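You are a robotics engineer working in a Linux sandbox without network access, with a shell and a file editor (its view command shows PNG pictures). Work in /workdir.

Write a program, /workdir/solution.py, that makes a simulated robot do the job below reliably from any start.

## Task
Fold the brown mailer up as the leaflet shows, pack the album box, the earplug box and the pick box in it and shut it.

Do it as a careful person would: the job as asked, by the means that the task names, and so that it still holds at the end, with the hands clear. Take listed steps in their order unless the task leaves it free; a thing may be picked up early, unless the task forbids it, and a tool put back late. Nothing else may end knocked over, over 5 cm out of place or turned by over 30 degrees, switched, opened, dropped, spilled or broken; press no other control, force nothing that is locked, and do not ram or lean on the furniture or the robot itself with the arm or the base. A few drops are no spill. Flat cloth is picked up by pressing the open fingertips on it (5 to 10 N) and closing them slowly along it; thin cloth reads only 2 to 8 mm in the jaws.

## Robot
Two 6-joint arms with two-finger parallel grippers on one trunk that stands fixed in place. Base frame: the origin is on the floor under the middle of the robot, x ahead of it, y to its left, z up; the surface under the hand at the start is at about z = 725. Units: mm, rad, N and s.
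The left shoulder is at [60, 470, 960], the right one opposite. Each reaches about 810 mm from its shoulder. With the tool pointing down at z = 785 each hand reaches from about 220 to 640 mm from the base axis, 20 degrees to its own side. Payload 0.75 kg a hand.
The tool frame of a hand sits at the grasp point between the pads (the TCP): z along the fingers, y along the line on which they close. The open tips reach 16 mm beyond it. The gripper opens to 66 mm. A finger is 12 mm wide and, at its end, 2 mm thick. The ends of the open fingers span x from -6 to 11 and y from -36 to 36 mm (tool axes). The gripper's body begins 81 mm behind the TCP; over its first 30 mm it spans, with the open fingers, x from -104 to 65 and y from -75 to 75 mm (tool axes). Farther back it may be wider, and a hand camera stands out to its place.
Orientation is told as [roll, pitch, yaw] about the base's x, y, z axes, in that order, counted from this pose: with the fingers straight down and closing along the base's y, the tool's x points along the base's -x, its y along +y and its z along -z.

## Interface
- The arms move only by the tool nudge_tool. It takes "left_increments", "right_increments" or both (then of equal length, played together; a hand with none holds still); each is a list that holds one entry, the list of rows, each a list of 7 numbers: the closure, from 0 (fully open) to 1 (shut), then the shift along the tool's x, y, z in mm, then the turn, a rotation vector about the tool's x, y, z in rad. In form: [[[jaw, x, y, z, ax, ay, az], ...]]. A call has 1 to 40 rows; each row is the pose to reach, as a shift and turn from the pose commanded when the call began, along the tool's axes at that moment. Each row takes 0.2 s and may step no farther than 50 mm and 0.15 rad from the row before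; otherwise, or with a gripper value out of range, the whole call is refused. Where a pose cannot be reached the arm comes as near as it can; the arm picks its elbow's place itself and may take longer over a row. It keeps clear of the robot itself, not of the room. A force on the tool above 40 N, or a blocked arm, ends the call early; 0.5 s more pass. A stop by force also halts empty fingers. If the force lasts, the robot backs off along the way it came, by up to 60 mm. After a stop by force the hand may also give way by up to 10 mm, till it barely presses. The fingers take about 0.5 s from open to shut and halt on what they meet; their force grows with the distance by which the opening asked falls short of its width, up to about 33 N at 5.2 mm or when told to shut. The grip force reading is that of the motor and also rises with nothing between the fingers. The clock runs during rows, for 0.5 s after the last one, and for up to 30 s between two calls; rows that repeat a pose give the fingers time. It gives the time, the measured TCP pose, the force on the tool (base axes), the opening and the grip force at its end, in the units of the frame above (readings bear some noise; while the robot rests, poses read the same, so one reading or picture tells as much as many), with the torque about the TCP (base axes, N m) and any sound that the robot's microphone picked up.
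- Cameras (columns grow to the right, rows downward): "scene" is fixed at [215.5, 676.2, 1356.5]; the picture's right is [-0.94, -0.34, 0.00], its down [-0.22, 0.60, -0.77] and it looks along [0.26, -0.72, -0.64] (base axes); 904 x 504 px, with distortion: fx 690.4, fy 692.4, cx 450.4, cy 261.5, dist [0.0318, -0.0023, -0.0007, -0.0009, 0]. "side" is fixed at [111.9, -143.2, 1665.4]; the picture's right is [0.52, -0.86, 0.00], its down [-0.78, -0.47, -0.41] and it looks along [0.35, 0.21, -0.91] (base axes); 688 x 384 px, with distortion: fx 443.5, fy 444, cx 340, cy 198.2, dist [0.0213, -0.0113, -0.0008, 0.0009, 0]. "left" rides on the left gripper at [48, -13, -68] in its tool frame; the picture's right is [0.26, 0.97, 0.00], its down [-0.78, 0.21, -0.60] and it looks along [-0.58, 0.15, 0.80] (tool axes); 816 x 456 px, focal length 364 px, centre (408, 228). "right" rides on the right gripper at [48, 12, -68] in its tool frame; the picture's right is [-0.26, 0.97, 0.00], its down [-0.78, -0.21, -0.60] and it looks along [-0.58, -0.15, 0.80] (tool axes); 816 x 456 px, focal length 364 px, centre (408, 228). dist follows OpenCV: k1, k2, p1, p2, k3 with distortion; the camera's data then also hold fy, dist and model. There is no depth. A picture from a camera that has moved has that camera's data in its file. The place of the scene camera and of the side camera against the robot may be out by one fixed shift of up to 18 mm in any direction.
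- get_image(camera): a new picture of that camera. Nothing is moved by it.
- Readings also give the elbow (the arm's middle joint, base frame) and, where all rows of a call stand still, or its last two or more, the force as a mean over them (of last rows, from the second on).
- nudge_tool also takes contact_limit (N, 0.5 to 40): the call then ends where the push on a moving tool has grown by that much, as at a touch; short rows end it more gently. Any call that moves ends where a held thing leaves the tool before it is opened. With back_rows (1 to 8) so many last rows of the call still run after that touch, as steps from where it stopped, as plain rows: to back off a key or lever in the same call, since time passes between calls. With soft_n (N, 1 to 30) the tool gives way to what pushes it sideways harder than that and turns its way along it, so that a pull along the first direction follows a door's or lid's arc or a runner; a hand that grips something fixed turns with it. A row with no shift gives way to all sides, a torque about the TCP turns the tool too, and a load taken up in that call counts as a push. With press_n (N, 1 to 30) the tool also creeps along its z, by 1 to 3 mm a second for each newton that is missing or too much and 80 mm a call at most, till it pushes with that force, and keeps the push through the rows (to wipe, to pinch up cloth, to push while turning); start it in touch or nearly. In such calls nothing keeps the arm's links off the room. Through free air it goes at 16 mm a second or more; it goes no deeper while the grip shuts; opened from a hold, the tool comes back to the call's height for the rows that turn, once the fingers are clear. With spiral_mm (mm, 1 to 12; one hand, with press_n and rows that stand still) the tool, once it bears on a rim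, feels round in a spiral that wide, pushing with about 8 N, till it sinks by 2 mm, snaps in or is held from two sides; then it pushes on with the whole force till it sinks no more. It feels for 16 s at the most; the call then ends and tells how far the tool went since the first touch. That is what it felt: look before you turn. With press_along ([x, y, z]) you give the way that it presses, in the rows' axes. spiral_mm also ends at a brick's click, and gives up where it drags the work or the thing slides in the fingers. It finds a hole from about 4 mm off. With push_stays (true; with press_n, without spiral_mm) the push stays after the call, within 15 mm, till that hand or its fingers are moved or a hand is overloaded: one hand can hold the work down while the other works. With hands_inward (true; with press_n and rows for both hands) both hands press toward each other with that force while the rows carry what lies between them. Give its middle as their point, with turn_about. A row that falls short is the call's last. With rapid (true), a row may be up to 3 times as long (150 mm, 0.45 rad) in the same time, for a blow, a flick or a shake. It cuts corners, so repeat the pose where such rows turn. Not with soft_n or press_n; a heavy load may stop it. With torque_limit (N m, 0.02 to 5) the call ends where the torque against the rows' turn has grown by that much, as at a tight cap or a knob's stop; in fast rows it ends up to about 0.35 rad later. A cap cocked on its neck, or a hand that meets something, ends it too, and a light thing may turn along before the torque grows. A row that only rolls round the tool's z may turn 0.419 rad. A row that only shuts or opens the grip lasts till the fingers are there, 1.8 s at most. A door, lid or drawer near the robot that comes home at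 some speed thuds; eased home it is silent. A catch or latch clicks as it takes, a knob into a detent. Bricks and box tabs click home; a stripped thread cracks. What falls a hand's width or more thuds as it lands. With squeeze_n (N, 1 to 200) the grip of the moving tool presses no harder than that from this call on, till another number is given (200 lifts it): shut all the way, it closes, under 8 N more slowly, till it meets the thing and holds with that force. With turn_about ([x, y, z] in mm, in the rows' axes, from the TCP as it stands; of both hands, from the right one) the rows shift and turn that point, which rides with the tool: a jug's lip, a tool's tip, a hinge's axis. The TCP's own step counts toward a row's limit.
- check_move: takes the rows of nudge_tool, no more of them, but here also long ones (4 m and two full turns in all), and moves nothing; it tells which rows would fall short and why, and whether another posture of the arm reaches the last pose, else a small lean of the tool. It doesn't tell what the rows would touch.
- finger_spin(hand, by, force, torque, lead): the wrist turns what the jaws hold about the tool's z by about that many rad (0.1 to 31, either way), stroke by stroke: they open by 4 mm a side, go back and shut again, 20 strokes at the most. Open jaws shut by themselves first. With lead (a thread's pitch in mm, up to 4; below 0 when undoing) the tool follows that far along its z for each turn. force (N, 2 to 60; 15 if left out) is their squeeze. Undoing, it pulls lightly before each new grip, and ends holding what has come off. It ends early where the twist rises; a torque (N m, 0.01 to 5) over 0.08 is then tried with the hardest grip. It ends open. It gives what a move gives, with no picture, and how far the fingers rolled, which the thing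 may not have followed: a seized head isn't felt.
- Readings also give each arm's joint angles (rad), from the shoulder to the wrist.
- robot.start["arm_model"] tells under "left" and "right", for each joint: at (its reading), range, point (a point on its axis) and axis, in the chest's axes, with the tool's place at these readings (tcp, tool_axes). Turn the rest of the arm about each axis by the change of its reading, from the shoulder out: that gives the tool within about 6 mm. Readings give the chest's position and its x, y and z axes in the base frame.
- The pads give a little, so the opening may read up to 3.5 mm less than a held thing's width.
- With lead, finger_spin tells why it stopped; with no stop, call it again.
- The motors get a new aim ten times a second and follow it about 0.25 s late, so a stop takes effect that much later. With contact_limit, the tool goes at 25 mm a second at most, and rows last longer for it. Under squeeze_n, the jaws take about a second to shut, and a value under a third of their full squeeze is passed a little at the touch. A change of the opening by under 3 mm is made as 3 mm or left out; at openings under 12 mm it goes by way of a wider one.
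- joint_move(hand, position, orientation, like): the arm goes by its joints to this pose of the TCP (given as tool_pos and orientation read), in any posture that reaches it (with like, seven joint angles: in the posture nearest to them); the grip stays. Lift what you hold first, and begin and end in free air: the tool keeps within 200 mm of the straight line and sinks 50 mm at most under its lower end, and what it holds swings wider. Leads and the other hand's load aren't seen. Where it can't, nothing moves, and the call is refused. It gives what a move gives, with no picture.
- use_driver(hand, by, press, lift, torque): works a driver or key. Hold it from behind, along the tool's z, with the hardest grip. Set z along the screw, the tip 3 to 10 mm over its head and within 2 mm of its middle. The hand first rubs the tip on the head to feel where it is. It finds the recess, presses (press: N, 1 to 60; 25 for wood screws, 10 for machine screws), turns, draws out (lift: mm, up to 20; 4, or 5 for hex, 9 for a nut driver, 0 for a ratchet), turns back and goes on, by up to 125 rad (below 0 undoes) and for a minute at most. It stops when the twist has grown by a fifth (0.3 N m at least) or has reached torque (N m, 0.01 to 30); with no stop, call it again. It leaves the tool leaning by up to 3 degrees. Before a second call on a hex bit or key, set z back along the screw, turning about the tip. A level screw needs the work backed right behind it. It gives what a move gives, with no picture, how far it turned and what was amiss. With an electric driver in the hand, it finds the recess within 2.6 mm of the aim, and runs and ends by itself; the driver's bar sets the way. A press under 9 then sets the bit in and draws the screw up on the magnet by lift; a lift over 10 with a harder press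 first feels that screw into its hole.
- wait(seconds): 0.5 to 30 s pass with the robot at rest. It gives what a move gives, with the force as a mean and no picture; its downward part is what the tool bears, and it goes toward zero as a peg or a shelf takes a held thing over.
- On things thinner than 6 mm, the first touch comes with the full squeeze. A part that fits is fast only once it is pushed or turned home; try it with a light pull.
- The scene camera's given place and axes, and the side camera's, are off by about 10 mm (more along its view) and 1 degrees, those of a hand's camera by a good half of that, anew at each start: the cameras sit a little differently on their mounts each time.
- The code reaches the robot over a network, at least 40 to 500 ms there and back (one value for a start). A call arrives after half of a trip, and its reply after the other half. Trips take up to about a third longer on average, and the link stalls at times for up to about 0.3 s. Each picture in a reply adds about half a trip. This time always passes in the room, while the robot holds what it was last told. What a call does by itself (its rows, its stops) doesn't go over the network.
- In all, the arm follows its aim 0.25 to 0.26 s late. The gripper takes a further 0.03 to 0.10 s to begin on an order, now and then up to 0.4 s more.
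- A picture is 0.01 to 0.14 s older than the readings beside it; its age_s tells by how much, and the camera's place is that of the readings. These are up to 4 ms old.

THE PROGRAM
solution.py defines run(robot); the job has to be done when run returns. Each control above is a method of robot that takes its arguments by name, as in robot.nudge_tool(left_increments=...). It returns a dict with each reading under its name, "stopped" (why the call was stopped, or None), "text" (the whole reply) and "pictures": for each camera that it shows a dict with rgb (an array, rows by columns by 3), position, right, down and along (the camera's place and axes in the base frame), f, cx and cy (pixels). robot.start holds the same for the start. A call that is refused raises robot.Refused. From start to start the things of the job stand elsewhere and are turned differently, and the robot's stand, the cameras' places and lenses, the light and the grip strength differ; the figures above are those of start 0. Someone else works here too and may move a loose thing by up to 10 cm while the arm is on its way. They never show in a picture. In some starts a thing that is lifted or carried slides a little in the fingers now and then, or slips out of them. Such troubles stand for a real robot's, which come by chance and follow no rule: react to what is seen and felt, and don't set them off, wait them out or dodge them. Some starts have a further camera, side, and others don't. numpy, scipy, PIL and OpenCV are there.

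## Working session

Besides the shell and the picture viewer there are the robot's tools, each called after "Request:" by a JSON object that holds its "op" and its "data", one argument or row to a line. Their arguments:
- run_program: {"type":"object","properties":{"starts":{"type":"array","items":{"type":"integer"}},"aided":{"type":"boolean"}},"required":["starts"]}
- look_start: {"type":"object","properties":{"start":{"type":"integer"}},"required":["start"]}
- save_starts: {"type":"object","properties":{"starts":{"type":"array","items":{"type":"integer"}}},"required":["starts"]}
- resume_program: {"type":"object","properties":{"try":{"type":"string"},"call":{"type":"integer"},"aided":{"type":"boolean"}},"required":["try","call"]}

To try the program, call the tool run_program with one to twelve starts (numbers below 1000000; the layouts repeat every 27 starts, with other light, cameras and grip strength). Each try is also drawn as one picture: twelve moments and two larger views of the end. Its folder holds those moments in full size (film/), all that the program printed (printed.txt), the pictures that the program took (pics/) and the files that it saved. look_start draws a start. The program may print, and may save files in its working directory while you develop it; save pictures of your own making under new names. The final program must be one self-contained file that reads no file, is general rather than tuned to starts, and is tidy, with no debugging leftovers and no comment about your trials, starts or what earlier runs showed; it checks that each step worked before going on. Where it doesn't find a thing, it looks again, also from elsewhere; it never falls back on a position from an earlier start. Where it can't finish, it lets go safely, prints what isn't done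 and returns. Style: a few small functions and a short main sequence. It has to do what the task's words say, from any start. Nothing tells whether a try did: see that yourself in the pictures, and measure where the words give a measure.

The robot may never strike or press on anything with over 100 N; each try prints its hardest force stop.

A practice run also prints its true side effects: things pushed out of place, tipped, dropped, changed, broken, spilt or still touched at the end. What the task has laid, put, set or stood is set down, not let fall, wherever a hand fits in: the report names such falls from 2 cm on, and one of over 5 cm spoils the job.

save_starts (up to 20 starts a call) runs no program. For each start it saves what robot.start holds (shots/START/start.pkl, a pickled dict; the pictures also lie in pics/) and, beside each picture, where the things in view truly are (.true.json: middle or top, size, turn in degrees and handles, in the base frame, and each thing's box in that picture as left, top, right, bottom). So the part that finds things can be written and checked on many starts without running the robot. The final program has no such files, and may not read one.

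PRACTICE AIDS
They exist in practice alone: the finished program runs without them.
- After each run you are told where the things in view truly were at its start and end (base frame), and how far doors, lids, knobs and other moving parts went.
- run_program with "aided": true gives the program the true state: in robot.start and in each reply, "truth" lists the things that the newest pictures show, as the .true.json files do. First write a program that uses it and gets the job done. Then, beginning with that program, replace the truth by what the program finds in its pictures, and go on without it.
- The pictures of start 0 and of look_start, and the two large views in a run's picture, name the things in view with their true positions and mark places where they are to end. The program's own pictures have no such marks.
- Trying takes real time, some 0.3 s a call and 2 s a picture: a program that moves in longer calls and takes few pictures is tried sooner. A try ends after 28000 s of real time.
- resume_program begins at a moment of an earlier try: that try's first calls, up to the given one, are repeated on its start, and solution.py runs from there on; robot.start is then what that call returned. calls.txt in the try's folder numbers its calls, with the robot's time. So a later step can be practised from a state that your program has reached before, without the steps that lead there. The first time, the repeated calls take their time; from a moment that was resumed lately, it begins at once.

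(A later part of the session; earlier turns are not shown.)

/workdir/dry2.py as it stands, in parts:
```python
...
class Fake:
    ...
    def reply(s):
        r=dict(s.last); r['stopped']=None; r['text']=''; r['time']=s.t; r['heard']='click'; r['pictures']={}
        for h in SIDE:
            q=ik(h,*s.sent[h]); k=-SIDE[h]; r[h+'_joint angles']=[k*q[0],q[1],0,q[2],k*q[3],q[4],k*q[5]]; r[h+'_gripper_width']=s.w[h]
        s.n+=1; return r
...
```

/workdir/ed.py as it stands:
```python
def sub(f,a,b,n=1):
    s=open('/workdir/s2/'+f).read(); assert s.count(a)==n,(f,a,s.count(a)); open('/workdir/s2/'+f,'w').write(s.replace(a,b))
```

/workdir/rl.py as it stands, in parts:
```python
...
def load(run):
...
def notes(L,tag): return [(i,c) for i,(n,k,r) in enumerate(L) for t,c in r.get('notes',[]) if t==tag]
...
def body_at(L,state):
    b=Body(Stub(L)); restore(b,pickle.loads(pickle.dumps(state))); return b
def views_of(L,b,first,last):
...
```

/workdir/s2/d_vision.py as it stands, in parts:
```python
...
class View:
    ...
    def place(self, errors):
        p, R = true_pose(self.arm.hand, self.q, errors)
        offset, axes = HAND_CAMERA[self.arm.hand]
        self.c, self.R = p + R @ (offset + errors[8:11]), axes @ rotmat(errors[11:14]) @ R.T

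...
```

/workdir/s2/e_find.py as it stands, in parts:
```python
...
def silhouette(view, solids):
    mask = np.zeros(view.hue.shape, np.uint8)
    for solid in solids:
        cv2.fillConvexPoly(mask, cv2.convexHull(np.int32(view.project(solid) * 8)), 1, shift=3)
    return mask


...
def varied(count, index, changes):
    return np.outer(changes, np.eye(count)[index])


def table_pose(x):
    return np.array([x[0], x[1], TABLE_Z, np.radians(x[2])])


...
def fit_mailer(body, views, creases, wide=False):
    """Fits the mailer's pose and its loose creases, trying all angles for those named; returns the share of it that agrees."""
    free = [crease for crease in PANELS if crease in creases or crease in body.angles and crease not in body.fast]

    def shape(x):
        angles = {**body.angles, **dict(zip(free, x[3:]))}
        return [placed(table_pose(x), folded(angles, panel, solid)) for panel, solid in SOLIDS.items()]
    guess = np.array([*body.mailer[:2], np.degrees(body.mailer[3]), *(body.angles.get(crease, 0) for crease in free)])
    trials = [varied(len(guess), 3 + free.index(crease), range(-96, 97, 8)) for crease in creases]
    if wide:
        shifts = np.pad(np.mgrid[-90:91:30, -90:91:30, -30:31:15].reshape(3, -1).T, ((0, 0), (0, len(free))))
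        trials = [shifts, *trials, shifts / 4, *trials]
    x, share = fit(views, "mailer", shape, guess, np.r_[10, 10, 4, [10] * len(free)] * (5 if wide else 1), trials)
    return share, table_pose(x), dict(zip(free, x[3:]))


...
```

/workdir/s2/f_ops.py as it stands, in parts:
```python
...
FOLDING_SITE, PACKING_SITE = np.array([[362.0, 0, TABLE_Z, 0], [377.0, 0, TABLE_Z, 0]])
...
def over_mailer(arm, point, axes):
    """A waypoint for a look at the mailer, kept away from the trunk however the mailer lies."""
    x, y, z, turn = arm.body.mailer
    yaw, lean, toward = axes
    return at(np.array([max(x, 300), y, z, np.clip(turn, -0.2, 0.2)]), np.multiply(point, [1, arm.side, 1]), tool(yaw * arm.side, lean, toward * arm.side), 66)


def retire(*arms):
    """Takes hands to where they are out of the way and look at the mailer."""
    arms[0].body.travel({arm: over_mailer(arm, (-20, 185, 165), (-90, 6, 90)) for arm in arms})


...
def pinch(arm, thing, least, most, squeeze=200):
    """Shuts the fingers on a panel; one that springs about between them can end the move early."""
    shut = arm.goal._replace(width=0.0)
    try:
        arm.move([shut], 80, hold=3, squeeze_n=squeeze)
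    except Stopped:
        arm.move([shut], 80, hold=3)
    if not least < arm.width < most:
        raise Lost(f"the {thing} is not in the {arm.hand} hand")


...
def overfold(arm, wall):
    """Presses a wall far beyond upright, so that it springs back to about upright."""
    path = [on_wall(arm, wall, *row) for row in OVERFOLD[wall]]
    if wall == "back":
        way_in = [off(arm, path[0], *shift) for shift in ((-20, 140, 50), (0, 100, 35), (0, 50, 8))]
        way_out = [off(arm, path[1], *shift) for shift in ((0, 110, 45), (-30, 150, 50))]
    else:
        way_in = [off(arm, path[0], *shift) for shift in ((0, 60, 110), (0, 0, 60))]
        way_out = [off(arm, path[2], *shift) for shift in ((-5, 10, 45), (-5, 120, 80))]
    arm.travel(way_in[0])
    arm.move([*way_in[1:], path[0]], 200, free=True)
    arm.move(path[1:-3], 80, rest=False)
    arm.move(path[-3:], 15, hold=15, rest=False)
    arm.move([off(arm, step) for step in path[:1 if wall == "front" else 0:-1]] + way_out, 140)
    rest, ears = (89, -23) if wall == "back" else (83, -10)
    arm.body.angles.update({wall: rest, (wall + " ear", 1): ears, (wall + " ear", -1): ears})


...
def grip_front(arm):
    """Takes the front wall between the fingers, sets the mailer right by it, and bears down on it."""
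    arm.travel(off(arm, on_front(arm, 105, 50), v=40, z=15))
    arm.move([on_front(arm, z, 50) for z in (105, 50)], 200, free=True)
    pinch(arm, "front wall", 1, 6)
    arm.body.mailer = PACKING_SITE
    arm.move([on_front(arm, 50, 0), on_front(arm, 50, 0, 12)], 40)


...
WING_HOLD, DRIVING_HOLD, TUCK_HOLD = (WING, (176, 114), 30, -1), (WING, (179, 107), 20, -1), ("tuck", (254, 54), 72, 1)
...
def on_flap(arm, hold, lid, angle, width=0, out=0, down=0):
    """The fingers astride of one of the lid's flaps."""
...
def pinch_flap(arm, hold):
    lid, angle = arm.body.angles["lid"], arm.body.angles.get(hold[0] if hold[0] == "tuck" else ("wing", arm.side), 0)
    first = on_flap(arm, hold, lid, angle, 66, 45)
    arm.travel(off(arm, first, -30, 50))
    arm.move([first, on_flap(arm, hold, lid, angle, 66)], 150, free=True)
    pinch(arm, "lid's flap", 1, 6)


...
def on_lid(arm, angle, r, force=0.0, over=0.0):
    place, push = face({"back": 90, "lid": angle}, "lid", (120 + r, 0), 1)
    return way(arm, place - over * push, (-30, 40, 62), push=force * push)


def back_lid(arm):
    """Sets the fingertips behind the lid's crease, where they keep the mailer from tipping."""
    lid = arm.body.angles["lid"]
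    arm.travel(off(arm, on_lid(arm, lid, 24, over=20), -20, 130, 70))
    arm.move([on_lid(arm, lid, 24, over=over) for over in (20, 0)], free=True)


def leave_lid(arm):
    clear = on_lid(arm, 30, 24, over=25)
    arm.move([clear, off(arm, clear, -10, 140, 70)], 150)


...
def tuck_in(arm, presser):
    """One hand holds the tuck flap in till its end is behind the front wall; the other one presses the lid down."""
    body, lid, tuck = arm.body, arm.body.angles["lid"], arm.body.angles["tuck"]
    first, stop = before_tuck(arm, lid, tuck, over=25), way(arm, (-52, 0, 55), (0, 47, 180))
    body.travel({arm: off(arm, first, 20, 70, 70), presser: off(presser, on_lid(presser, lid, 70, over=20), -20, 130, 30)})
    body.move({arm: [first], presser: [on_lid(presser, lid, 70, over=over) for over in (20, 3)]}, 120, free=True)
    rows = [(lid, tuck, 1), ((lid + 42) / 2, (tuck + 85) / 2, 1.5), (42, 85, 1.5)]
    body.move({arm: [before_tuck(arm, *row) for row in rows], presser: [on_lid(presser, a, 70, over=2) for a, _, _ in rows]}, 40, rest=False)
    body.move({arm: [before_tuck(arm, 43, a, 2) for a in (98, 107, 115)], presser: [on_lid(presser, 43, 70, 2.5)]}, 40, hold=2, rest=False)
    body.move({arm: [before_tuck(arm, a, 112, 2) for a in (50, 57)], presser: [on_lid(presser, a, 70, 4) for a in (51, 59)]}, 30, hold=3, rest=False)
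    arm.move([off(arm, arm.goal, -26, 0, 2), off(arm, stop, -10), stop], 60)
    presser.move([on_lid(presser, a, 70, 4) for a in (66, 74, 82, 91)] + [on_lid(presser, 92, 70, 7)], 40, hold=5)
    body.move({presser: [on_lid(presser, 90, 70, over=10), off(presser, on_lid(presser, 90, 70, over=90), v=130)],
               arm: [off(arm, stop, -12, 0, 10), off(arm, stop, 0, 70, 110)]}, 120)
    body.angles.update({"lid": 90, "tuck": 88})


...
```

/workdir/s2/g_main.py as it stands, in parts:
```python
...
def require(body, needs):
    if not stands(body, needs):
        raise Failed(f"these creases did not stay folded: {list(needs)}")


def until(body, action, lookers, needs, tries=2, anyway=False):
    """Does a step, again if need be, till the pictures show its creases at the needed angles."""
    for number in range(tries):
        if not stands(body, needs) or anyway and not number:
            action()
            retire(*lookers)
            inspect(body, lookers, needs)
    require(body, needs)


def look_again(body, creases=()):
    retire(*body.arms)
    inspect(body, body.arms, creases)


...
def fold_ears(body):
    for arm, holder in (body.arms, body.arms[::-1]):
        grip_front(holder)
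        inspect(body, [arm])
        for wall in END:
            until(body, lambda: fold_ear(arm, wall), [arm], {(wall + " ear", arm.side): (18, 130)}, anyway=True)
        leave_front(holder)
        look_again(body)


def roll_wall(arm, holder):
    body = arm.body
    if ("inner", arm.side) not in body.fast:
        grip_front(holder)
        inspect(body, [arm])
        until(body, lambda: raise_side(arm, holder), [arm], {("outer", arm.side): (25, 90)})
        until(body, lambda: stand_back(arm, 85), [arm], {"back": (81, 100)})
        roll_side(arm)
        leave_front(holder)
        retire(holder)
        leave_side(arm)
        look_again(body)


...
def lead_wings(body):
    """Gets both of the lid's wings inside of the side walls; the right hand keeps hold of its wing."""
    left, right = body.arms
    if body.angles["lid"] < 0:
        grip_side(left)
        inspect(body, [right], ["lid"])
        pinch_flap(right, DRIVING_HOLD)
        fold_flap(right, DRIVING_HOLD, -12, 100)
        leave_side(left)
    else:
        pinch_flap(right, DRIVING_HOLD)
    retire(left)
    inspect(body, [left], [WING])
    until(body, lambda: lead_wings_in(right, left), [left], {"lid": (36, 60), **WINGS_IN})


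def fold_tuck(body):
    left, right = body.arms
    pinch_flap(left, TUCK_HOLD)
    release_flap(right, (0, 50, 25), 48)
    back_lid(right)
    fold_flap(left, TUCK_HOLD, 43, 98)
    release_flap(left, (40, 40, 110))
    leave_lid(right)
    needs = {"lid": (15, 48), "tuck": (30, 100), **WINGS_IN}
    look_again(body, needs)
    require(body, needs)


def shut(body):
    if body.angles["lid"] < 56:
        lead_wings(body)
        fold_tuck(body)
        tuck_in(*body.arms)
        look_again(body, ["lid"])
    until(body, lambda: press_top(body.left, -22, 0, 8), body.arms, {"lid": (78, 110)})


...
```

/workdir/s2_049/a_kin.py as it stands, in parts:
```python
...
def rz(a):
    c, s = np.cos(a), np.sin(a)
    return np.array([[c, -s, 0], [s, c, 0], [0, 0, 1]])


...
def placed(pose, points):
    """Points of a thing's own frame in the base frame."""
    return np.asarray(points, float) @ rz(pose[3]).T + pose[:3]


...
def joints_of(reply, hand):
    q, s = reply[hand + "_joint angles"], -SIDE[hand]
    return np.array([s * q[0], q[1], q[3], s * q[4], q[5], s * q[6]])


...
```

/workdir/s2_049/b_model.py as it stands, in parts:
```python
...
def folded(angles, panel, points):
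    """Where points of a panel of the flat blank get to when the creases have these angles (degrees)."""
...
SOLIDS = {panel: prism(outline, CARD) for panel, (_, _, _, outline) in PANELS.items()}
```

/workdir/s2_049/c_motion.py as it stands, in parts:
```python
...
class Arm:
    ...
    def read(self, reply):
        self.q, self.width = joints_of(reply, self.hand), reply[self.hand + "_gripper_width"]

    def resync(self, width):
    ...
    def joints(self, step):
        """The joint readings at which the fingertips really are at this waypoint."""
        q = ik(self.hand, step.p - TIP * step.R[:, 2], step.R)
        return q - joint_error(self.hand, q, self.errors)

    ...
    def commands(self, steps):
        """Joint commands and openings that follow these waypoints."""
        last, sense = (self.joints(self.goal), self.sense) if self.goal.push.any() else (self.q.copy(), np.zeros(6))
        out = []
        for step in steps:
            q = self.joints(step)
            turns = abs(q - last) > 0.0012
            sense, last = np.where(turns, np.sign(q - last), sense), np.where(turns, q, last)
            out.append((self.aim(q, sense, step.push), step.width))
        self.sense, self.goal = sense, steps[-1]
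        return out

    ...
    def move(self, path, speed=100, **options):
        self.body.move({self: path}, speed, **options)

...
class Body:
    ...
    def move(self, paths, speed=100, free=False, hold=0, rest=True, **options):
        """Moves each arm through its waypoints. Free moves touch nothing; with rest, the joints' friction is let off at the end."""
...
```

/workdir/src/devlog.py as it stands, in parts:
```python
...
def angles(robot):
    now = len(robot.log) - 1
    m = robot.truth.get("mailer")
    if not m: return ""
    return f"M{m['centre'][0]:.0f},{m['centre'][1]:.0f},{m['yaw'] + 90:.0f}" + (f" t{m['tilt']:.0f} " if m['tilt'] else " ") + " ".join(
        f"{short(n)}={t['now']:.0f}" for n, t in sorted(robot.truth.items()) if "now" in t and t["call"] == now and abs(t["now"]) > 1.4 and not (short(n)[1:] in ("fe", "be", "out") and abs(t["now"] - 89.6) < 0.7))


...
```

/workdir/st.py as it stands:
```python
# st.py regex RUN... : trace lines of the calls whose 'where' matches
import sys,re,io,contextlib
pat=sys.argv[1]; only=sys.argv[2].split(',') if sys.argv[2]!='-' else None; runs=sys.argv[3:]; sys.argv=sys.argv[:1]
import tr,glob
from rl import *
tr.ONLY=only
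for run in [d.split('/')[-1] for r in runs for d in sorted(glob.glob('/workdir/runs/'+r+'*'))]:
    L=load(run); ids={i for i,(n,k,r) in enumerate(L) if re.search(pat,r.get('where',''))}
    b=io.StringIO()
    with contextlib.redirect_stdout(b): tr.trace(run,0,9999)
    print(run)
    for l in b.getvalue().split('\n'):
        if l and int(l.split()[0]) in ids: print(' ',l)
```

```bash
cd /workdir && python3 st.py 'tuck_in$|leave_lid$' 'lid,wing,tuck' 050_start17 050_start18 050_start19 050_start24 050_start26 049_start0 049_start2 049_start3 049_start5 049_start8 049_start13 049_start14 | cut -c1-170
```

```text
050_start17
  627 leave_lid r(56,-138,176.3)F(3,2,-2) |M383,-3,-2 Rwing=87 Lwing=87 lid=28 tuck=51
  634 tuck_in l(-43,1,190.8)F(0,2,-0) r(18,0,135.9)F(3,2,-2) |M382,-3,-2 Rwing=87 Lwing=87 lid=28 tuck=51
  635 tuck_in l(-51,-0,118.2)F(-1,0,4) r(5,0,126.1)F(8,6,-1) |M381,-3,-2 Rwing=88 Lwing=88 lid=41 tuck=89
  636 tuck_in l(-35,-1,104.4)F(-5,6,3) r(4,-0,125.1)F(6,5,-2) |M381,-3,-2 Rwing=88 Lwing=88 lid=43 tuck=118
  637 tuck_in l(-40,-0,83.1)F(-2,0,2) r(-8,-0,111.4)F(8,4,1) |M381,-3,-2 Rwing=89 Lwing=89 lid=58 tuck=122
  638 tuck_in l(-53,-3,61.5)F(-5,5,7) |M377,-2,0 Rwing=89 Lwing=89 lid=60 tuck=110
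  639 tuck_in r(-19,3,72.8)F(-3,-2,9) |M378,-3,1 Rwing=89 Lwing=89 lid=92 tuck=88
  640 tuck_in l(-46,70,165.6)F(0,-4,-1) r(-23,-129,164.5)F(0,-0,-2) |M378,-3,0 Rwing=89 Lwing=89 lid=92 tuck=88
050_start18
  552 leave_lid r(56,-137,175.1)F(7,4,-2) |M371,1,-1 Rwing=87 lid=26 tuck=52 Lwing=87
  559 tuck_in l(-36,1,193.7)F(-1,4,-0) r(23,2,135.7)F(8,6,-0) |M371,1,-1 Rwing=87 lid=26 tuck=52 Lwing=87
  560 tuck_in l(-48,1,118.0)F(-1,1,4) r(8,1,126.7)F(8,6,-3) |M369,1,-1 Rwing=88 lid=41 tuck=87 Lwing=88
  561 tuck_in l(-34,-1,103.3)F(-7,4,3) r(5,2,125.2)F(11,6,-0) |M370,1,-1 Rwing=88 lid=44 tuck=117 Lwing=88
  562 tuck_in l(-39,0,83.1)F(-4,-0,2) r(-8,1,110.3)F(10,6,1) |M370,1,-1 Rwing=89 lid=60 tuck=120 Lwing=89
  563 tuck_in l(-51,-2,59.8)F(-5,8,6) |M366,2,0 Rwing=89 lid=62 tuck=110 Lwing=89
  564 tuck_in r(-19,2,72.5)F(-1,-1,10) |M368,2,0 Rwing=89 lid=92 tuck=88 Lwing=89
  565 tuck_in l(-46,70,166.1)F(2,-4,-1) r(-18,-128,164.1)F(4,3,-2) |M368,2,0 Rwing=89 lid=92 Lwing=89
050_start19
  515 leave_lid r(63,-138,174.8)F(5,3,-2) |M377,-3,-4 Rwing=87 lid=25 Lwing=87 tuck=53
  522 tuck_in l(-33,-0,197.5)F(-1,5,0) r(23,-0,136.1)F(5,3,-1) |M376,-3,-4 Rwing=87 lid=25 Lwing=87 tuck=53
  523 tuck_in l(-48,-0,118.1)F(-2,2,4) r(9,-1,126.5)F(8,7,-2) |M375,-3,-4 Rwing=88 lid=41 Lwing=88 tuck=89
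  524 tuck_in l(-34,-1,103.9)F(-6,7,3) r(5,-1,124.9)F(9,4,-0) |M376,-3,-4 Rwing=88 lid=43 Lwing=88 tuck=118
  525 tuck_in l(-40,-0,82.8)F(-4,-0,2) r(-7,-1,110.1)F(9,5,1) |M375,-4,-5 Rwing=89 lid=59 Lwing=89 tuck=121
  526 tuck_in l(-51,-5,63.0)F(-5,9,8) |M371,-3,-4 Rwing=89 lid=61 Lwing=89 tuck=110
  527 tuck_in r(-19,1,72.7)F(-2,-3,10) |M373,-4,-3 Rwing=89 lid=92 Lwing=89 tuck=88
  528 tuck_in l(-48,70,165.2)F(2,-5,-2) r(-18,-129,163.2)F(4,2,-2) |M373,-4,-3 Rwing=89 lid=92 Lwing=89
050_start24
  571 leave_lid r(58,-135,174.6)F(5,2,-2) |M382,-2,-1 Rwing=87 Lwing=87 lid=27 tuck=49
  578 tuck_in l(-35,2,190.7)F(-0,5,-0) r(22,0,134.3)F(8,5,-1) |M379,-2,0 Rwing=87 Lwing=87 lid=28 tuck=49
  579 tuck_in l(-49,-2,118.2)F(-2,-1,5) r(8,-0,126.8)F(8,7,-3) |M380,-1,0 Rwing=88 Lwing=88 lid=41 tuck=91
  580 tuck_in l(-32,-2,103.5)F(-5,8,3) r(5,-1,125.4)F(9,4,-2) |M381,-1,0 Rwing=88 Lwing=88 lid=43 tuck=122
  581 tuck_in l(-38,0,82.5)F(-2,0,2) r(-8,-0,110.4)F(6,2,1) |M381,-1,0 Rwing=89 Lwing=89 lid=58 tuck=123
  582 tuck_in l(-52,-3,61.4)F(-5,8,8) |M378,0,3 Rwing=89 Lwing=89 lid=60 tuck=110
  583 tuck_in r(-17,2,73.2)F(2,3,7) |M379,-1,3 Rwing=89 Lwing=89 lid=92 tuck=88
  584 tuck_in l(-43,73,164.6)F(1,-3,-1) r(-23,-129,162.6)F(6,2,-1) |M379,-1,3 Rwing=89 Lwing=89 lid=92 tuck=88
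050_start26
  590 leave_lid r(56,-142,175.7)F(3,1,-1) |M376,6,-2 Rwing=88 lid=30 tuck=47 Lwing=88
  597 tuck_in l(-42,0,190.0)F(-1,5,0) r(18,0,134.0)F(6,5,-2) |M376,6,-2 Rwing=88 lid=30 tuck=47 Lwing=88
  598 tuck_in l(-51,-0,118.1)F(-1,-2,4) r(5,0,126.4)F(6,6,-2) |M375,6,-1 Rwing=88 lid=42 tuck=86 Lwing=88
  599 tuck_in l(-38,-3,104.5)F(-6,5,3) r(2,-1,124.6)F(9,4,-1) |M377,6,-2 Rwing=88 lid=45 tuck=114 Lwing=88
  600 tuck_in l(-42,-1,83.0)F(-3,-0,1) r(-11,-2,109.9)F(8,4,0) |M377,6,-2 Rwing=89 lid=60 tuck=118 Lwing=89
  601 tuck_in l(-55,-4,57.3)F(-5,10,3) |M373,8,-1 Rwing=89 lid=62 tuck=110 Lwing=89
  602 tuck_in r(-22,-1,71.1)F(-2,-2,9) |M374,7,-1 Rwing=89 lid=92 tuck=88 Lwing=89
  603 tuck_in l(-51,70,164.3)F(1,-4,-2) r(-18,-132,163.6)F(5,4,-2) |M374,7,-1 Rwing=89 lid=92 Lwing=89
049_start0
  555 leave_lid r(61,-136,175.1)F(7,4,-1) |M369,-9,-3 Lwing=86 lid=23 tuck=50 Rwing=86
  562 tuck_in l(-29,2,199.7)F(-1,5,1) r(27,1,136.9)F(7,3,-1) |M369,-9,-3 Lwing=86 lid=23 tuck=50 Rwing=86
  563 tuck_in l(-49,1,119.0)F(-0,-1,5) r(5,1,126.4)F(7,6,-2) |M369,-9,-3 Lwing=88 lid=42 tuck=85 Rwing=88
  564 tuck_in l(-35,-1,104.5)F(-6,6,3) r(4,1,125.2)F(8,4,-0) |M369,-9,-3 Lwing=88 lid=44 tuck=114 Rwing=88
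  565 tuck_in l(-40,1,83.7)F(-3,-1,2) r(-10,1,109.4)F(9,5,0) |M369,-9,-3 Lwing=89 lid=60 tuck=117 Rwing=89
  566 tuck_in l(-50,-2,59.1)F(-4,6,4) |M364,-8,-3 Lwing=89 lid=62 tuck=110 Rwing=89
  567 tuck_in r(-19,2,73.6)F(-2,-4,10) |M365,-8,-3 Lwing=89 lid=92 tuck=88 Rwing=89
  568 tuck_in l(-46,71,165.6)F(1,-2,-1) r(-16,-129,162.7)F(3,2,-2) |M365,-8,-3 Lwing=89 lid=92 tuck=88 Rwing=89
049_start2
  540 leave_lid r(54,-139,174.9)F(7,4,-1) |M383,-5,-1 Rwing=87 lid=28 Lwing=87 tuck=52
  547 tuck_in l(-41,1,191.9)F(-0,5,1) r(19,1,135.2)F(8,6,-1) |M383,-5,-1 Rwing=87 lid=28 Lwing=87 tuck=52
  548 tuck_in l(-50,1,118.2)F(-2,0,4) r(8,-1,126.8)F(9,8,-2) |M382,-5,-1 Rwing=88 lid=39 Lwing=88 tuck=89
  549 tuck_in l(-35,-1,105.0)F(-6,6,3) r(5,-0,124.7)F(10,6,-2) |M382,-5,-1 Rwing=88 lid=42 Lwing=88 tuck=115
  550 tuck_in l(-42,2,82.7)F(-2,2,2) r(-7,-1,110.8)F(8,3,1) |M382,-5,-1 Rwing=89 lid=58 Lwing=89 tuck=116
  551 tuck_in l(-51,-5,60.8)F(-5,9,7) |M376,-2,-1 Rwing=89 lid=58 Lwing=89 tuck=111
  552 tuck_in r(-17,1,73.2)F(1,-1,10) |M378,-3,-1 Rwing=89 lid=92 Lwing=89 tuck=88
  553 tuck_in l(-46,70,164.0)F(0,-2,-3) r(-17,-131,163.7)F(5,4,-0) |M377,-3,-1 Rwing=89 lid=92 Lwing=89 tuck=88
049_start3
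  556 leave_lid r(59,-139,175.2)F(8,4,-1) |M372,-6,-2 Rwing=87 Lwing=87 lid=25 tuck=52
  563 tuck_in l(-35,0,194.4)F(-0,2,0) r(23,1,137.6)F(8,6,0) |M372,-6,-2 Rwing=87 Lwing=87 lid=25 tuck=52
  564 tuck_in l(-52,2,118.4)F(0,-0,4) r(7,-0,127.1)F(8,7,-2) |M372,-6,-2 Rwing=88 Lwing=88 lid=41 tuck=84
  565 tuck_in l(-36,-0,103.8)F(-5,6,3) r(3,0,125.2)F(9,4,-0) |M372,-6,-2 Rwing=88 Lwing=88 lid=44 tuck=114
  566 tuck_in l(-40,1,83.9)F(-2,-1,1) r(-9,0,112.0)F(7,3,1) |M372,-6,-2 Rwing=89 Lwing=89 lid=59 tuck=116
  567 tuck_in l(-52,-0,58.2)F(-3,8,3) |M368,-4,0 Rwing=89 Lwing=89 lid=60 tuck=110
  568 tuck_in r(-20,2,73.5)F(1,1,10) |M368,-4,0 Rwing=89 Lwing=89 lid=92 tuck=88
  569 tuck_in l(-45,71,165.4)F(1,-3,-2) r(-22,-129,163.1)F(2,2,-1) |M368,-4,0 Rwing=89 Lwing=89 lid=92 tuck=88
049_start5
  522 leave_lid r(52,-138,174.7)F(7,4,-1) |M377,0,-2 Rwing=86 lid=24 tuck=52 Lwing=86
  529 tuck_in l(-33,-1,196.5)F(-1,4,-0) r(24,-1,137.4)F(5,4,-1) |M376,0,-2 Rwing=86 lid=24 tuck=52 Lwing=86
  530 tuck_in l(-49,-1,119.8)F(-1,-2,4) r(6,0,126.5)F(7,6,-1) |M375,0,-3 Rwing=88 lid=40 tuck=88 Lwing=88
  531 tuck_in l(-34,-2,104.0)F(-5,4,3) r(4,-0,124.5)F(8,5,-1) |M375,0,-3 Rwing=88 lid=43 tuck=119 Lwing=88
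  532 tuck_in l(-38,-0,82.8)F(-3,1,2) r(-8,-1,110.2)F(8,2,0) |M375,0,-3 Rwing=89 lid=58 tuck=124 Lwing=89
  533 tuck_in l(-51,-3,61.6)F(-5,6,6) |M371,1,-1 Rwing=89 lid=59 tuck=110 Lwing=89
  534 tuck_in r(-20,1,71.2)F(3,-0,11) |M373,0,-1 Rwing=89 lid=92 tuck=88 Lwing=89
  535 tuck_in l(-44,71,165.6)F(1,-5,-2) r(-20,-129,161.8)F(5,5,-2) |M373,0,-1 Rwing=89 lid=92 tuck=88 Lwing=89
049_start8
  560 leave_lid r(55,-137,174.8)F(2,1,-2) |M374,2,-2 Rwing=87 lid=27 tuck=52 Lwing=87
  567 tuck_in l(-44,0,189.6)F(-0,5,1) r(19,1,135.6)F(6,5,-0) |M374,2,-2 Rwing=87 lid=27 tuck=52 Lwing=87
  568 tuck_in l(-49,1,118.1)F(-0,-0,4) r(6,-1,126.3)F(8,7,-2) |M374,2,-2 Rwing=88 lid=41 tuck=90 Lwing=88
  569 tuck_in l(-36,-2,104.0)F(-6,6,3) r(1,-1,124.6)F(4,1,-1) |M374,3,-2 Rwing=88 lid=44 tuck=117 Lwing=88
  570 tuck_in l(-40,-0,82.9)F(-3,-1,2) r(-10,-1,109.7)F(7,4,0) |M374,3,-2 Rwing=89 lid=60 tuck=121 Lwing=89
  571 tuck_in l(-53,-2,60.0)F(-4,9,6) |M371,4,0 Rwing=89 lid=61 tuck=110 Lwing=89
  572 tuck_in r(-21,2,71.9)F(-2,-2,8) |M372,3,1 Rwing=89 lid=92 tuck=88 Lwing=89
  573 tuck_in l(-46,72,165.9)F(0,-2,-2) r(-26,-129,162.6)F(4,4,-1) |M372,3,1 Rwing=89 lid=92 tuck=88 Lwing=89
049_start13
  567 leave_lid r(49,-140,176.4)F(4,2,-1) |M380,5,0 Lwing=87 lid=25 tuck=50 Rwing=87
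  574 tuck_in l(-40,2,193.3)F(-1,4,1) r(21,-1,136.1)F(3,2,-0) |M380,5,0 Lwing=87 lid=26 tuck=50 Rwing=87
  575 tuck_in l(-51,-0,117.5)F(-1,-2,4) r(3,0,125.6)F(8,7,-2) |M379,6,0 Lwing=88 lid=43 tuck=89 Rwing=88
  576 tuck_in l(-39,-3,102.9)F(-6,7,3) r(-1,0,124.8)F(8,5,-1) |M381,6,-1 Lwing=88 lid=45 tuck=117 Rwing=88
  577 tuck_in l(-43,0,81.7)F(-2,-1,2) r(-13,-0,111.1)F(8,4,1) |M381,6,-1 Lwing=89 lid=60 tuck=120 Rwing=89
  578 tuck_in l(-56,-4,59.5)F(-4,6,6) |M377,7,0 Lwing=89 lid=61 tuck=110 Rwing=89
  579 tuck_in r(-22,1,72.6)F(2,1,10) |M378,7,0 Lwing=89 lid=92 tuck=88 Rwing=89
  580 tuck_in l(-52,70,163.7)F(1,-3,-1) r(-21,-130,164.1)F(6,3,-1) |M378,6,0 Lwing=89 lid=92 tuck=88 Rwing=89
049_start14
  628 leave_lid r(56,-139,176.5)F(7,5,0) |M379,-1,-1 Rwing=87 Lwing=87 lid=26 tuck=52
  635 tuck_in l(-39,-0,194.0)F(-0,6,-0) r(20,1,136.4)F(8,6,-2) |M379,-1,-1 Rwing=87 Lwing=87 lid=26 tuck=52
  636 tuck_in l(-52,-0,117.6)F(-1,-3,4) r(6,-0,127.4)F(7,6,-1) |M379,-1,-1 Rwing=88 Lwing=88 lid=40 tuck=87
  637 tuck_in l(-38,-1,100.8)F(-5,6,1) r(3,-0,125.3)F(10,6,-1) |M379,-1,-2 Rwing=88 Lwing=88 lid=42 tuck=112
  638 tuck_in l(-42,-0,82.4)F(-3,1,1) r(-10,-1,108.7)F(9,5,0) |M379,-1,-2 Rwing=89 Lwing=89 lid=59 tuck=114
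  639 tuck_in l(-55,-6,54.6)F(-4,6,1) |M374,2,-2 Rwing=89 Lwing=89 lid=60 tuck=109
  640 tuck_in r(-20,-2,71.4)F(-2,-0,8) |M374,2,-2 Rwing=89 Lwing=89 lid=92 tuck=88
  641 tuck_in l(-49,67,165.1)F(1,-2,-2) r(-17,-132,163.0)F(1,2,-2) |M374,1,-2 Rwing=89 Lwing=89 lid=92
```

```bash
cd /workdir && python3 an3.py 050 | grep -E "==|stand_walls|retire" | cut -c1-140 | grep -E "==|front=[0-9?]+/([0-6][0-9]|7[0-9]|1[0-9][0-9]) " | grep -v "front=4[0-9]/\|front=3[0-9]/"; cat rf.py
```

```text
== 050
237 ['stand_walls'] l M371,2,-3 e[0.8, -0.1, -0.2] front=85/121 back=89/89 lid=?/0 Lfe=-3/-10 Lbe=?/-29 Rfe=-9/-17 Rbe=-29/-30 
# refits logged inspects; prints per-stage errors
from rl import *
import multiprocessing as mp, collections
def one(d):
    L=load(d.split('/')[-1]); o=[]; lid=3
    for i,c in notes(L,'inspect'):
        b=body_at(L,c['before']); w=L[c['first']-1][2].get('where','').split('/')[2]
        if b.angles.get('back',0)<50: continue
        try: V=list(views_of(L,b,c['first'],i).values())
        except Exception: continue
        if 'lid' not in b.angles: b.angles['lid']=lid
        cr=list(c['args'][1]) if len(c['args'])>1 else []
        share,pose,ang=fit_mailer(b,V,cr); lid=ang.get('lid',lid)
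        t=c['truth']; T={k:v['now'] for k,v in t.items() if 'now' in v and v['call']>=c['first']-1}
        o.append((d[-11:],i,w,share,{short(k):(T[k],ang[k],c['after']['angles'].get(k)) for k in ang if k in T},perr(pose-getattr(b,'offset',0),tpose(t,'mailer')) if t['mailer']['call']>=c['first'] else None))
    return o
if __name__=='__main__':
    R=sum(mp.Pool(2).map(one,[d for r in sys.argv[1:] for d in sorted(glob.glob('/workdir/runs/'+r+'*'))]),[])
    pickle.dump(R,open('rf.pkl','wb'))
    S=collections.defaultdict(list)
    for r in R: S[r[2]].append(r)
    for w,rs in S.items():
        print(w,len(rs),'share min %.3f med %.3f'%(min(r[3] for r in rs),np.median([r[3] for r in rs])),'pose max',np.abs([r[5] for r in rs if r[5] is not None] or [[0]]).max(0))
        K=collections.defaultdict(list)
        for r in rs:
            for k,(t,e,old) in r[4].items(): K[k].append((e-t,np.nan if old is None else old-t))
        print('    ',' | '.join(f"{k} new {np.min(v,0)[0]:.0f}..{np.max(v,0)[0]:.0f} old {np.min(v,0)[1]:.0f}..{np.max(v,0)[1]:.0f}" for k,v in K.items()))
```

```bash
cd /workdir && python3 - <<'E'
from ed import sub
sub('e_find.py','''        angles = {**body.angles, **dict(zip(free, x[3:]))}
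''','''        angles = {**body.angles, **dict(zip(free, np.minimum(x[3:], 100)))}
''')
sub('e_find.py','''    trials = [varied(len(guess), 3 + free.index(crease), range(-96, 97, 8)) for crease in creases]
''','''    trials = [varied(len(guess), 3 + free.index(crease), range(-96, 97, 8)) for crease in creases]
    if {"back", "lid"} <= set(free):
        back, lid = (varied(len(guess), 3 + free.index(crease), range(-24, 25, 6)) for crease in ("back", "lid"))
        trials = [back, back - lid, *trials]
''')
sub('e_find.py','''table_pose(x), dict(zip(free, x[3:]))
''','''table_pose(x), dict(zip(free, np.minimum(x[3:], 100)))
''')
E
cat lib2.py | head -20; time python3 rf.py 050 049_start6 049_start13 2>&1 | cut -c1-420
```

```text
import glob,pickle,json,os,sys
import numpy as np
np.set_printoptions(precision=2,suppress=True,linewidth=200)
def source(): return ''.join(open(f).read() for f in sorted(glob.glob('/workdir/s2/[a-y]_*.py')))
exec(compile(source().replace('STAGES = [','STAGES = lambda: ['),'lib','exec'),globals())
def shot(s):
    S=pickle.load(open(f'/workdir/shots/{s}/start.pkl','rb')); T={}
    for f in glob.glob(f'/workdir/shots/{s}/pics/*.true.json'):
        j=json.load(open(f)); j=j if isinstance(j,list) else j.get('things',j)
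        for t in j: T[t['name'].replace(' box','').replace('brown ','')]=t
    P={n:np.array([*T[n]['centre'][:2],725,np.radians(T[n]['yaw']+90*(n=='mailer'))]) for n in ('mailer','album','earplug','pick') if n in T}
    return S,P
def perr(a,b,sym=360):
    return None if a is None else np.r_[(a-b)[:2],(np.degrees(a[3]-b[3])+sym/2)%sym-sym/2]
raise_lid 28 share min 0.972 med 0.986 pose max [2.38 2.45 0.9 ]
     back new -1..1 old -1..9 | Lbe new -1..1 old -8..1
lift_front 44 share min 0.979 med 0.987 pose max [2.16 2.71 0.79]
     Lfe new -7..4 old -7..4 | Lbe new -1..4 old -9..4
stand_walls 52 share min 0.559 med 0.982 pose max [74.81  2.41 23.97]
     front new -1..16 old -1..48 | back new -1..41 old -1..64 | Lfe new -15..3 old -13..3 | Rbe new -18..15 old -24..15 | Rfe new -10..1 old -15..1 | Lbe new -48..3 old -77..3 | lid new -3..-3 old nan..nan
fold_ears 109 share min 0.971 med 0.984 pose max [2.62 3.56 0.88]
     front new -1..1 old -1..1 | back new -2..2 old -3..17 | lid new -2..3 old nan..nan | Lfe new -15..73 old -15..73 | Rfe new -14..74 old -14..74 | Rbe new -53..6 old -53..6 | Lbe new -20..13 old -20..13
roll_right 83 share min 0.965 med 0.986 pose max [2.07 3.05 0.85]
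     front new -1..1 old -1..1 | back new -1..2 old -1..17 | lid new -2..3 old nan..nan | Lfe new -18..73 old -18..73 | Lbe new -24..15 old -24..20 | Rfe new -15..75 old -15..75 | Rbe new -47..6 old -45..6 | Rinner new -1..15 old -1..15 | Rtop new -8..3 old -9..3
retire 28 share min 0.875 med 0.986 pose max [22.92 96.29 23.13]
     Lfe new -18..73 old -18..73 | Lbe new -3..12 old -11..12 | Rfe new -11..74 old -11..74 | Rbe new -40..6 old -48..6 | Rtop new -16..-6 old -16..-6 | Rinner new 8..18 old 8..18 | Router new -2..-1 old -2..-1 | Lwing new -35..38 old -35..121 | lid new -18..1 old nan..nan | tuck new -47..-1 old -47..-1 | Rwing new -3..27 old -3..27 | Ltop new -12..-10 old -12..-10 | Linner new 11..13 old 11..13 | front new -55..-49 
bend_lid 27 share min 0.969 med 0.985 pose max [2.05 2.42 0.79]
     lid new -27..-1 old -27..-1 | Lfe new -14..71 old -14..71 | Lbe new -25..18 old -25..18
roll_left 36 share min 0.968 med 0.985 pose max [2.26 3.83 1.  ]
     lid new -26..-1 old -26..-1 | Lfe new -15..71 old -15..71 | Lbe new -8..-8 old -8..-8 | Ltop new -4..0 old -4..0 | Linner new 1..5 old 1..5
pack 24 share min 0.953 med 0.984 pose max [1.87 1.62 0.87]
     
fold_left_wing 33 share min 0.950 med 0.976 pose max [1.89 1.53 1.12]
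     lid new -27..0 old -27..0 | Lwing new -36..5 old -36..5
shut 40 share min 0.537 med 0.977 pose max [61.67 63.34 14.51]
     lid new -28..45 old -8..5 | Lwing new -31..38 old -11..165 | Rwing new -5..30 old -10..26 | tuck new -46..14 old -63..38
press_seams 6 share min 0.963 med 0.976 pose max [0]
     lid new -8..2 old -8..2 | tuck new -4..4 old -4..4 | Lwing new -10..7 old -10..7 | Rwing new -2..12 old -2..14
real	6m20.399s
user	10m17.740s
sys	0m2.691s
```

```bash
cd /workdir && python3 - <<'E'
import pickle,numpy as np
R=pickle.load(open('rf.pkl','rb'))
for d,i,w,share,K,pe in R:
    bad={k:np.round([v[0],v[1],v[2] if v[2] is not None else np.nan]).tolist() for k,v in K.items() if k in('lid','back','front','tuck','Lwing','Rwing') and abs(v[0]-v[1])>7}
    if bad and 'start15' not in d: print(d,i,w,round(share,2),bad)
E
```

```text
050_start12 239 stand_walls 0.98 {'front': [85.0, 100.0, 125.0]}
050_start17 321 stand_walls 0.99 {'front': [84.0, 100.0, 129.0]}
050_start17 330 stand_walls 0.98 {'front': [88.0, 100.0, 88.0]}
050_start18 570 shut 0.98 {'Lwing': [89.0, 79.0, 79.0]}
050_start18 583 press_seams 0.98 {'Lwing': [88.0, 78.0, 78.0]}
050_start19 210 stand_walls 0.98 {'front': [85.0, 100.0, 129.0]}
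050_start19 475 fold_left_wing 0.98 {'Lwing': [67.0, 59.0, 59.0]}
050_start19 520 shut 0.98 {'Lwing': [87.0, 78.0, 78.0]}
050_start19 533 shut 0.98 {'lid': [92.0, 84.0, 84.0], 'Lwing': [89.0, 79.0, 79.0]}
050_start19 546 press_seams 0.98 {'lid': [92.0, 83.0, 83.0], 'Lwing': [88.0, 79.0, 79.0]}
050_start20 248 stand_walls 0.98 {'front': [85.0, 100.0, 132.0]}
050_start20 257 stand_walls 0.98 {'front': [88.0, 100.0, 124.0]}
050_start20 597 shut 0.54 {'lid': [14.0, 59.0, 15.0], 'tuck': [75.0, 88.0, 112.0], 'Lwing': [66.0, 75.0, 84.0], 'Rwing': [53.0, 83.0, 80.0]}
050_start20 606 shut 0.71 {'lid': [16.0, 7.0, 16.0], 'tuck': [93.0, 100.0, 121.0], 'Lwing': [62.0, 84.0, 84.0], 'Rwing': [53.0, 80.0, 51.0]}
050_start20 619 retire 0.97 {'Lwing': [60.0, 82.0, 82.0], 'Rwing': [53.0, 80.0, 80.0]}
050_start20 626 shut 0.86 {'lid': [18.0, 4.0, 19.0], 'Lwing': [60.0, 29.0, 112.0], 'Rwing': [72.0, 84.0, 67.0]}
050_start20 636 shut 0.78 {'lid': [18.0, -9.0, 23.0], 'Lwing': [63.0, 42.0, 182.0]}
050_start20 649 retire 0.98 {'tuck': [92.0, 45.0, 45.0], 'Lwing': [62.0, 100.0, 181.0]}
050_start20 656 shut 0.98 {'tuck': [92.0, 46.0, 46.0], 'Lwing': [62.0, 100.0, 226.0]}
050_start20 669 retire 0.97 {'tuck': [92.0, 71.0, 63.0], 'Lwing': [62.0, 100.0, 183.0]}
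050_start20 676 shut 0.98 {'tuck': [92.0, 74.0, 71.0], 'Lwing': [62.0, 100.0, 224.0]}
050_start23 226 stand_walls 0.98 {'front': [85.0, 100.0, 125.0]}
050_start24 576 shut 0.96 {'Rwing': [87.0, 99.0, 102.0]}
050_start24 589 shut 0.98 {'Rwing': [89.0, 100.0, 102.0]}
050_start24 602 press_seams 0.97 {'Rwing': [88.0, 100.0, 102.0]}
050_start26 276 stand_walls 0.98 {'front': [84.0, 100.0, 130.0]}
050_start26 578 shut 0.98 {'Lwing': [88.0, 81.0, 81.0]}
/050_start6 259 stand_walls 0.98 {'front': [85.0, 100.0, 126.0]}
/049_start6 235 stand_walls 0.56 {'back': [59.0, 100.0, 124.0]}
/049_start6 247 retire 0.88 {'front': [52.0, -2.0, -1.0], 'back': [59.0, 83.0, 80.0], 'lid': [16.0, -2.0, nan]}
/049_start6 259 retire 0.88 {'front': [52.0, 4.0, 53.0], 'back': [53.0, 82.0, 61.0], 'lid': [15.0, -3.0, nan]}
049_start13 222 stand_walls 0.98 {'front': [91.0, 100.0, 91.0]}
049_start13 572 shut 0.96 {'Lwing': [87.0, 96.0, 95.0]}
```

```bash
cd /workdir && cat > e3.py <<'E'
from rl import *
L=load('050_start12'); i,c=[(i,c) for i,c in notes(L,'inspect') if 'fold_ears' in L[c['first']-1][2]['where']][1]
b=body_at(L,c['after']); V=views_of(L,b,c['first'],i); v=V['left']; arm=b.left
def sil(ang): return silhouette(v,[placed(b.mailer,folded({**b.angles,**ang},p,s)) for p,s in SOLIDS.items()])>0
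for pt,ax in [((-20,185,165),(-90,6,90)),((0,185,165),(-90,6,90)),((15,185,165),(-90,6,90)),((30,185,165),(-90,6,90)),((-20,185,165),(-110,6,90))]:
    st=over_mailer(arm,pt,ax); v.q=arm.joints(st); v.place(arm.errors)
    o=[]
    for ear,t in (('front ear',3),('front ear',10),('back ear',0),('back ear',10)):
        o.append(int((sil({(ear,1):t})&~sil({(ear,1):75})).sum()))
    print(pt,ax,rz(b.mailer[3]).T@(v.c-b.mailer[:3]),o)
E
python3 e3.py
```

```text
(-20, 185, 165) (-90, 6, 90) [-37.66 239.78 238.66] [96, 0, 2584, 1786]
(0, 185, 165) (-90, 6, 90) [-17.66 239.78 238.66] [617, 77, 2258, 1422]
(15, 185, 165) (-90, 6, 90) [ -2.66 239.78 238.66] [1090, 433, 1971, 1116]
(30, 185, 165) (-90, 6, 90) [ 12.34 239.78 238.66] [1562, 829, 1667, 810]
(-20, 185, 165) (-110, 6, 90) [-20.6  242.98 238.33] [464, 24, 2670, 1680]
```

```bash
cd /workdir && python3 - <<'E'
from ed import sub
sub('c_motion.py','''        self.q, self.width = joints_of(reply, self.hand), reply[self.hand + "_gripper_width"]
''','''        self.q, self.width, self.grip = joints_of(reply, self.hand), reply[self.hand + "_gripper_width"], reply[self.hand + "_finger_force"]
''')
sub('c_motion.py','''        """Joint commands and openings that follow these waypoints."""
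''','''        """Joint commands and openings that follow these waypoints; the jaws may skip a small last step, so they shut in a large one."""
''')
sub('c_motion.py','''step.push), step.width))
        self.sense''','''step.push), step.width if step.width > 3.1 else 0.0))
        self.sense''')
sub('f_ops.py','''    if not least < arm.width < most:
''','''    if not (least < arm.width < most and arm.grip > 9):
''')
sub('f_ops.py','''def retire(*arms):''','''def retire(*arms, u=-20):''')
sub('f_ops.py','''over_mailer(arm, (-20, 185, 165)''','''over_mailer(arm, (u, 185, 165)''')
sub('f_ops.py','''(89, -23) if wall == "back" else (83, -10)''','''(89, -28) if wall == "back" else (85, -5)''')
sub('f_ops.py','''    arm.body.mailer = PACKING_SITE
    arm.move([on_front''','''    arm.body.mailer, arm.body.angles["front"] = PACKING_SITE, 90
    arm.move([on_front''')
sub('g_main.py','''tries=2, anyway=False):
    """Does a step, again if need be, till the pictures show its creases at the needed angles."""''','''tries=2, anyway=False, u=-20):
    """Does a step, again if need be, till the pictures (taken from abreast of u) show its creases at the needed angles."""''')
sub('g_main.py','''            retire(*lookers)
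''','''            retire(*lookers, u=u)
''')
sub('g_main.py','''(18, 130)}, anyway=True)''','''(18, 130)}, anyway=True, u=30)''')
sub('g_main.py','''{"back": (81, 100)})''','''{"back": (81, 100)}, anyway=True)''')
sub('g_main.py','''        pinch_flap(right, DRIVING_HOLD)
    retire(left)''','''        pinch_flap(right, DRIVING_HOLD)
        body.mailer = PACKING_SITE
        right.move([on_flap(right, DRIVING_HOLD, body.angles["lid"], body.angles["wing", right.side])], 40)
    retire(left)''')
sub('g_main.py','''    back_lid(right)
''','''    back_lid(right)
    sink_lid(left, right)
''')
sub('g_main.py','''        look_again(body, ["lid"])
    until(body, lambda: press_top''','''        look_again(body, ["lid"])
        require(body, {"lid": (56, 110)})
    until(body, lambda: press_top''')
sub('f_ops.py','''def leave_lid(arm):''','''def sink_lid(arm, backer):
    """Takes the lid down and up again by the pinched tuck flap, so that it springs back less."""
    for lids in ((52, 62), (52, 43)):
        arm.body.move({arm: [on_flap(arm, TUCK_HOLD, lid, 0, down=1) for lid in lids], backer: [on_lid(backer, lid, 24) for lid in lids]}, 60, hold=3)
    arm.body.angles.update(lid=43, tuck=0)


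def leave_lid(arm):''')
sub('f_ops.py','''for over in (20, 3)]}, 120, free=True)''','''for over in (20, 6)]}, 120, free=True)''')
sub('f_ops.py','''presser: [on_lid(presser, a, 70, over=2) for a, _, _ in rows]}''','''presser: [on_lid(presser, row[0], 70, over=over) for row, over in zip(rows, (6, 5, 2))]}''')
E
cat d3.py; python3 d3.py shut fold_ears 2>&1 | tail -50 | cut -c1-200
```

```text
from dry2 import *
# all-move distance of the hand's body to the mailer
import dry2
old=Fake.check
def check(s,warn,moving,tree):
    old(s,warn,moving,tree)
    if s.body.mailer is None: return
    T=cKDTree(cloud(s.body.mailer,s.body.angles))
    for h in moving:
        p,R=s.sent[h]; d=T.query(shape.hand(p+16*R[:,2],R,s.w[h],SIDE[h],'body'),distance_upper_bound=20)[0].min()
        if d<12: warn[h+' body-mailer']=min(warn.get(h+' body-mailer',99),d)
Fake.check=check
f=dry(21,sys.argv[1:],(330,0,725,0))
Traceback (most recent call last):
  File "/workdir/d3.py", line 13, in <module>
    f=dry(21,sys.argv[1:],(330,0,725,0))
  File "/workdir/dry2.py", line 82, in dry
    f.map=st!='pack'; t=f.t; getattr(lib2,st)(body)
                             ~~~~~~~~~~~~~~~~^^^^^^
  File "lib", line 1664, in shut
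KeyError: 'lid'
```

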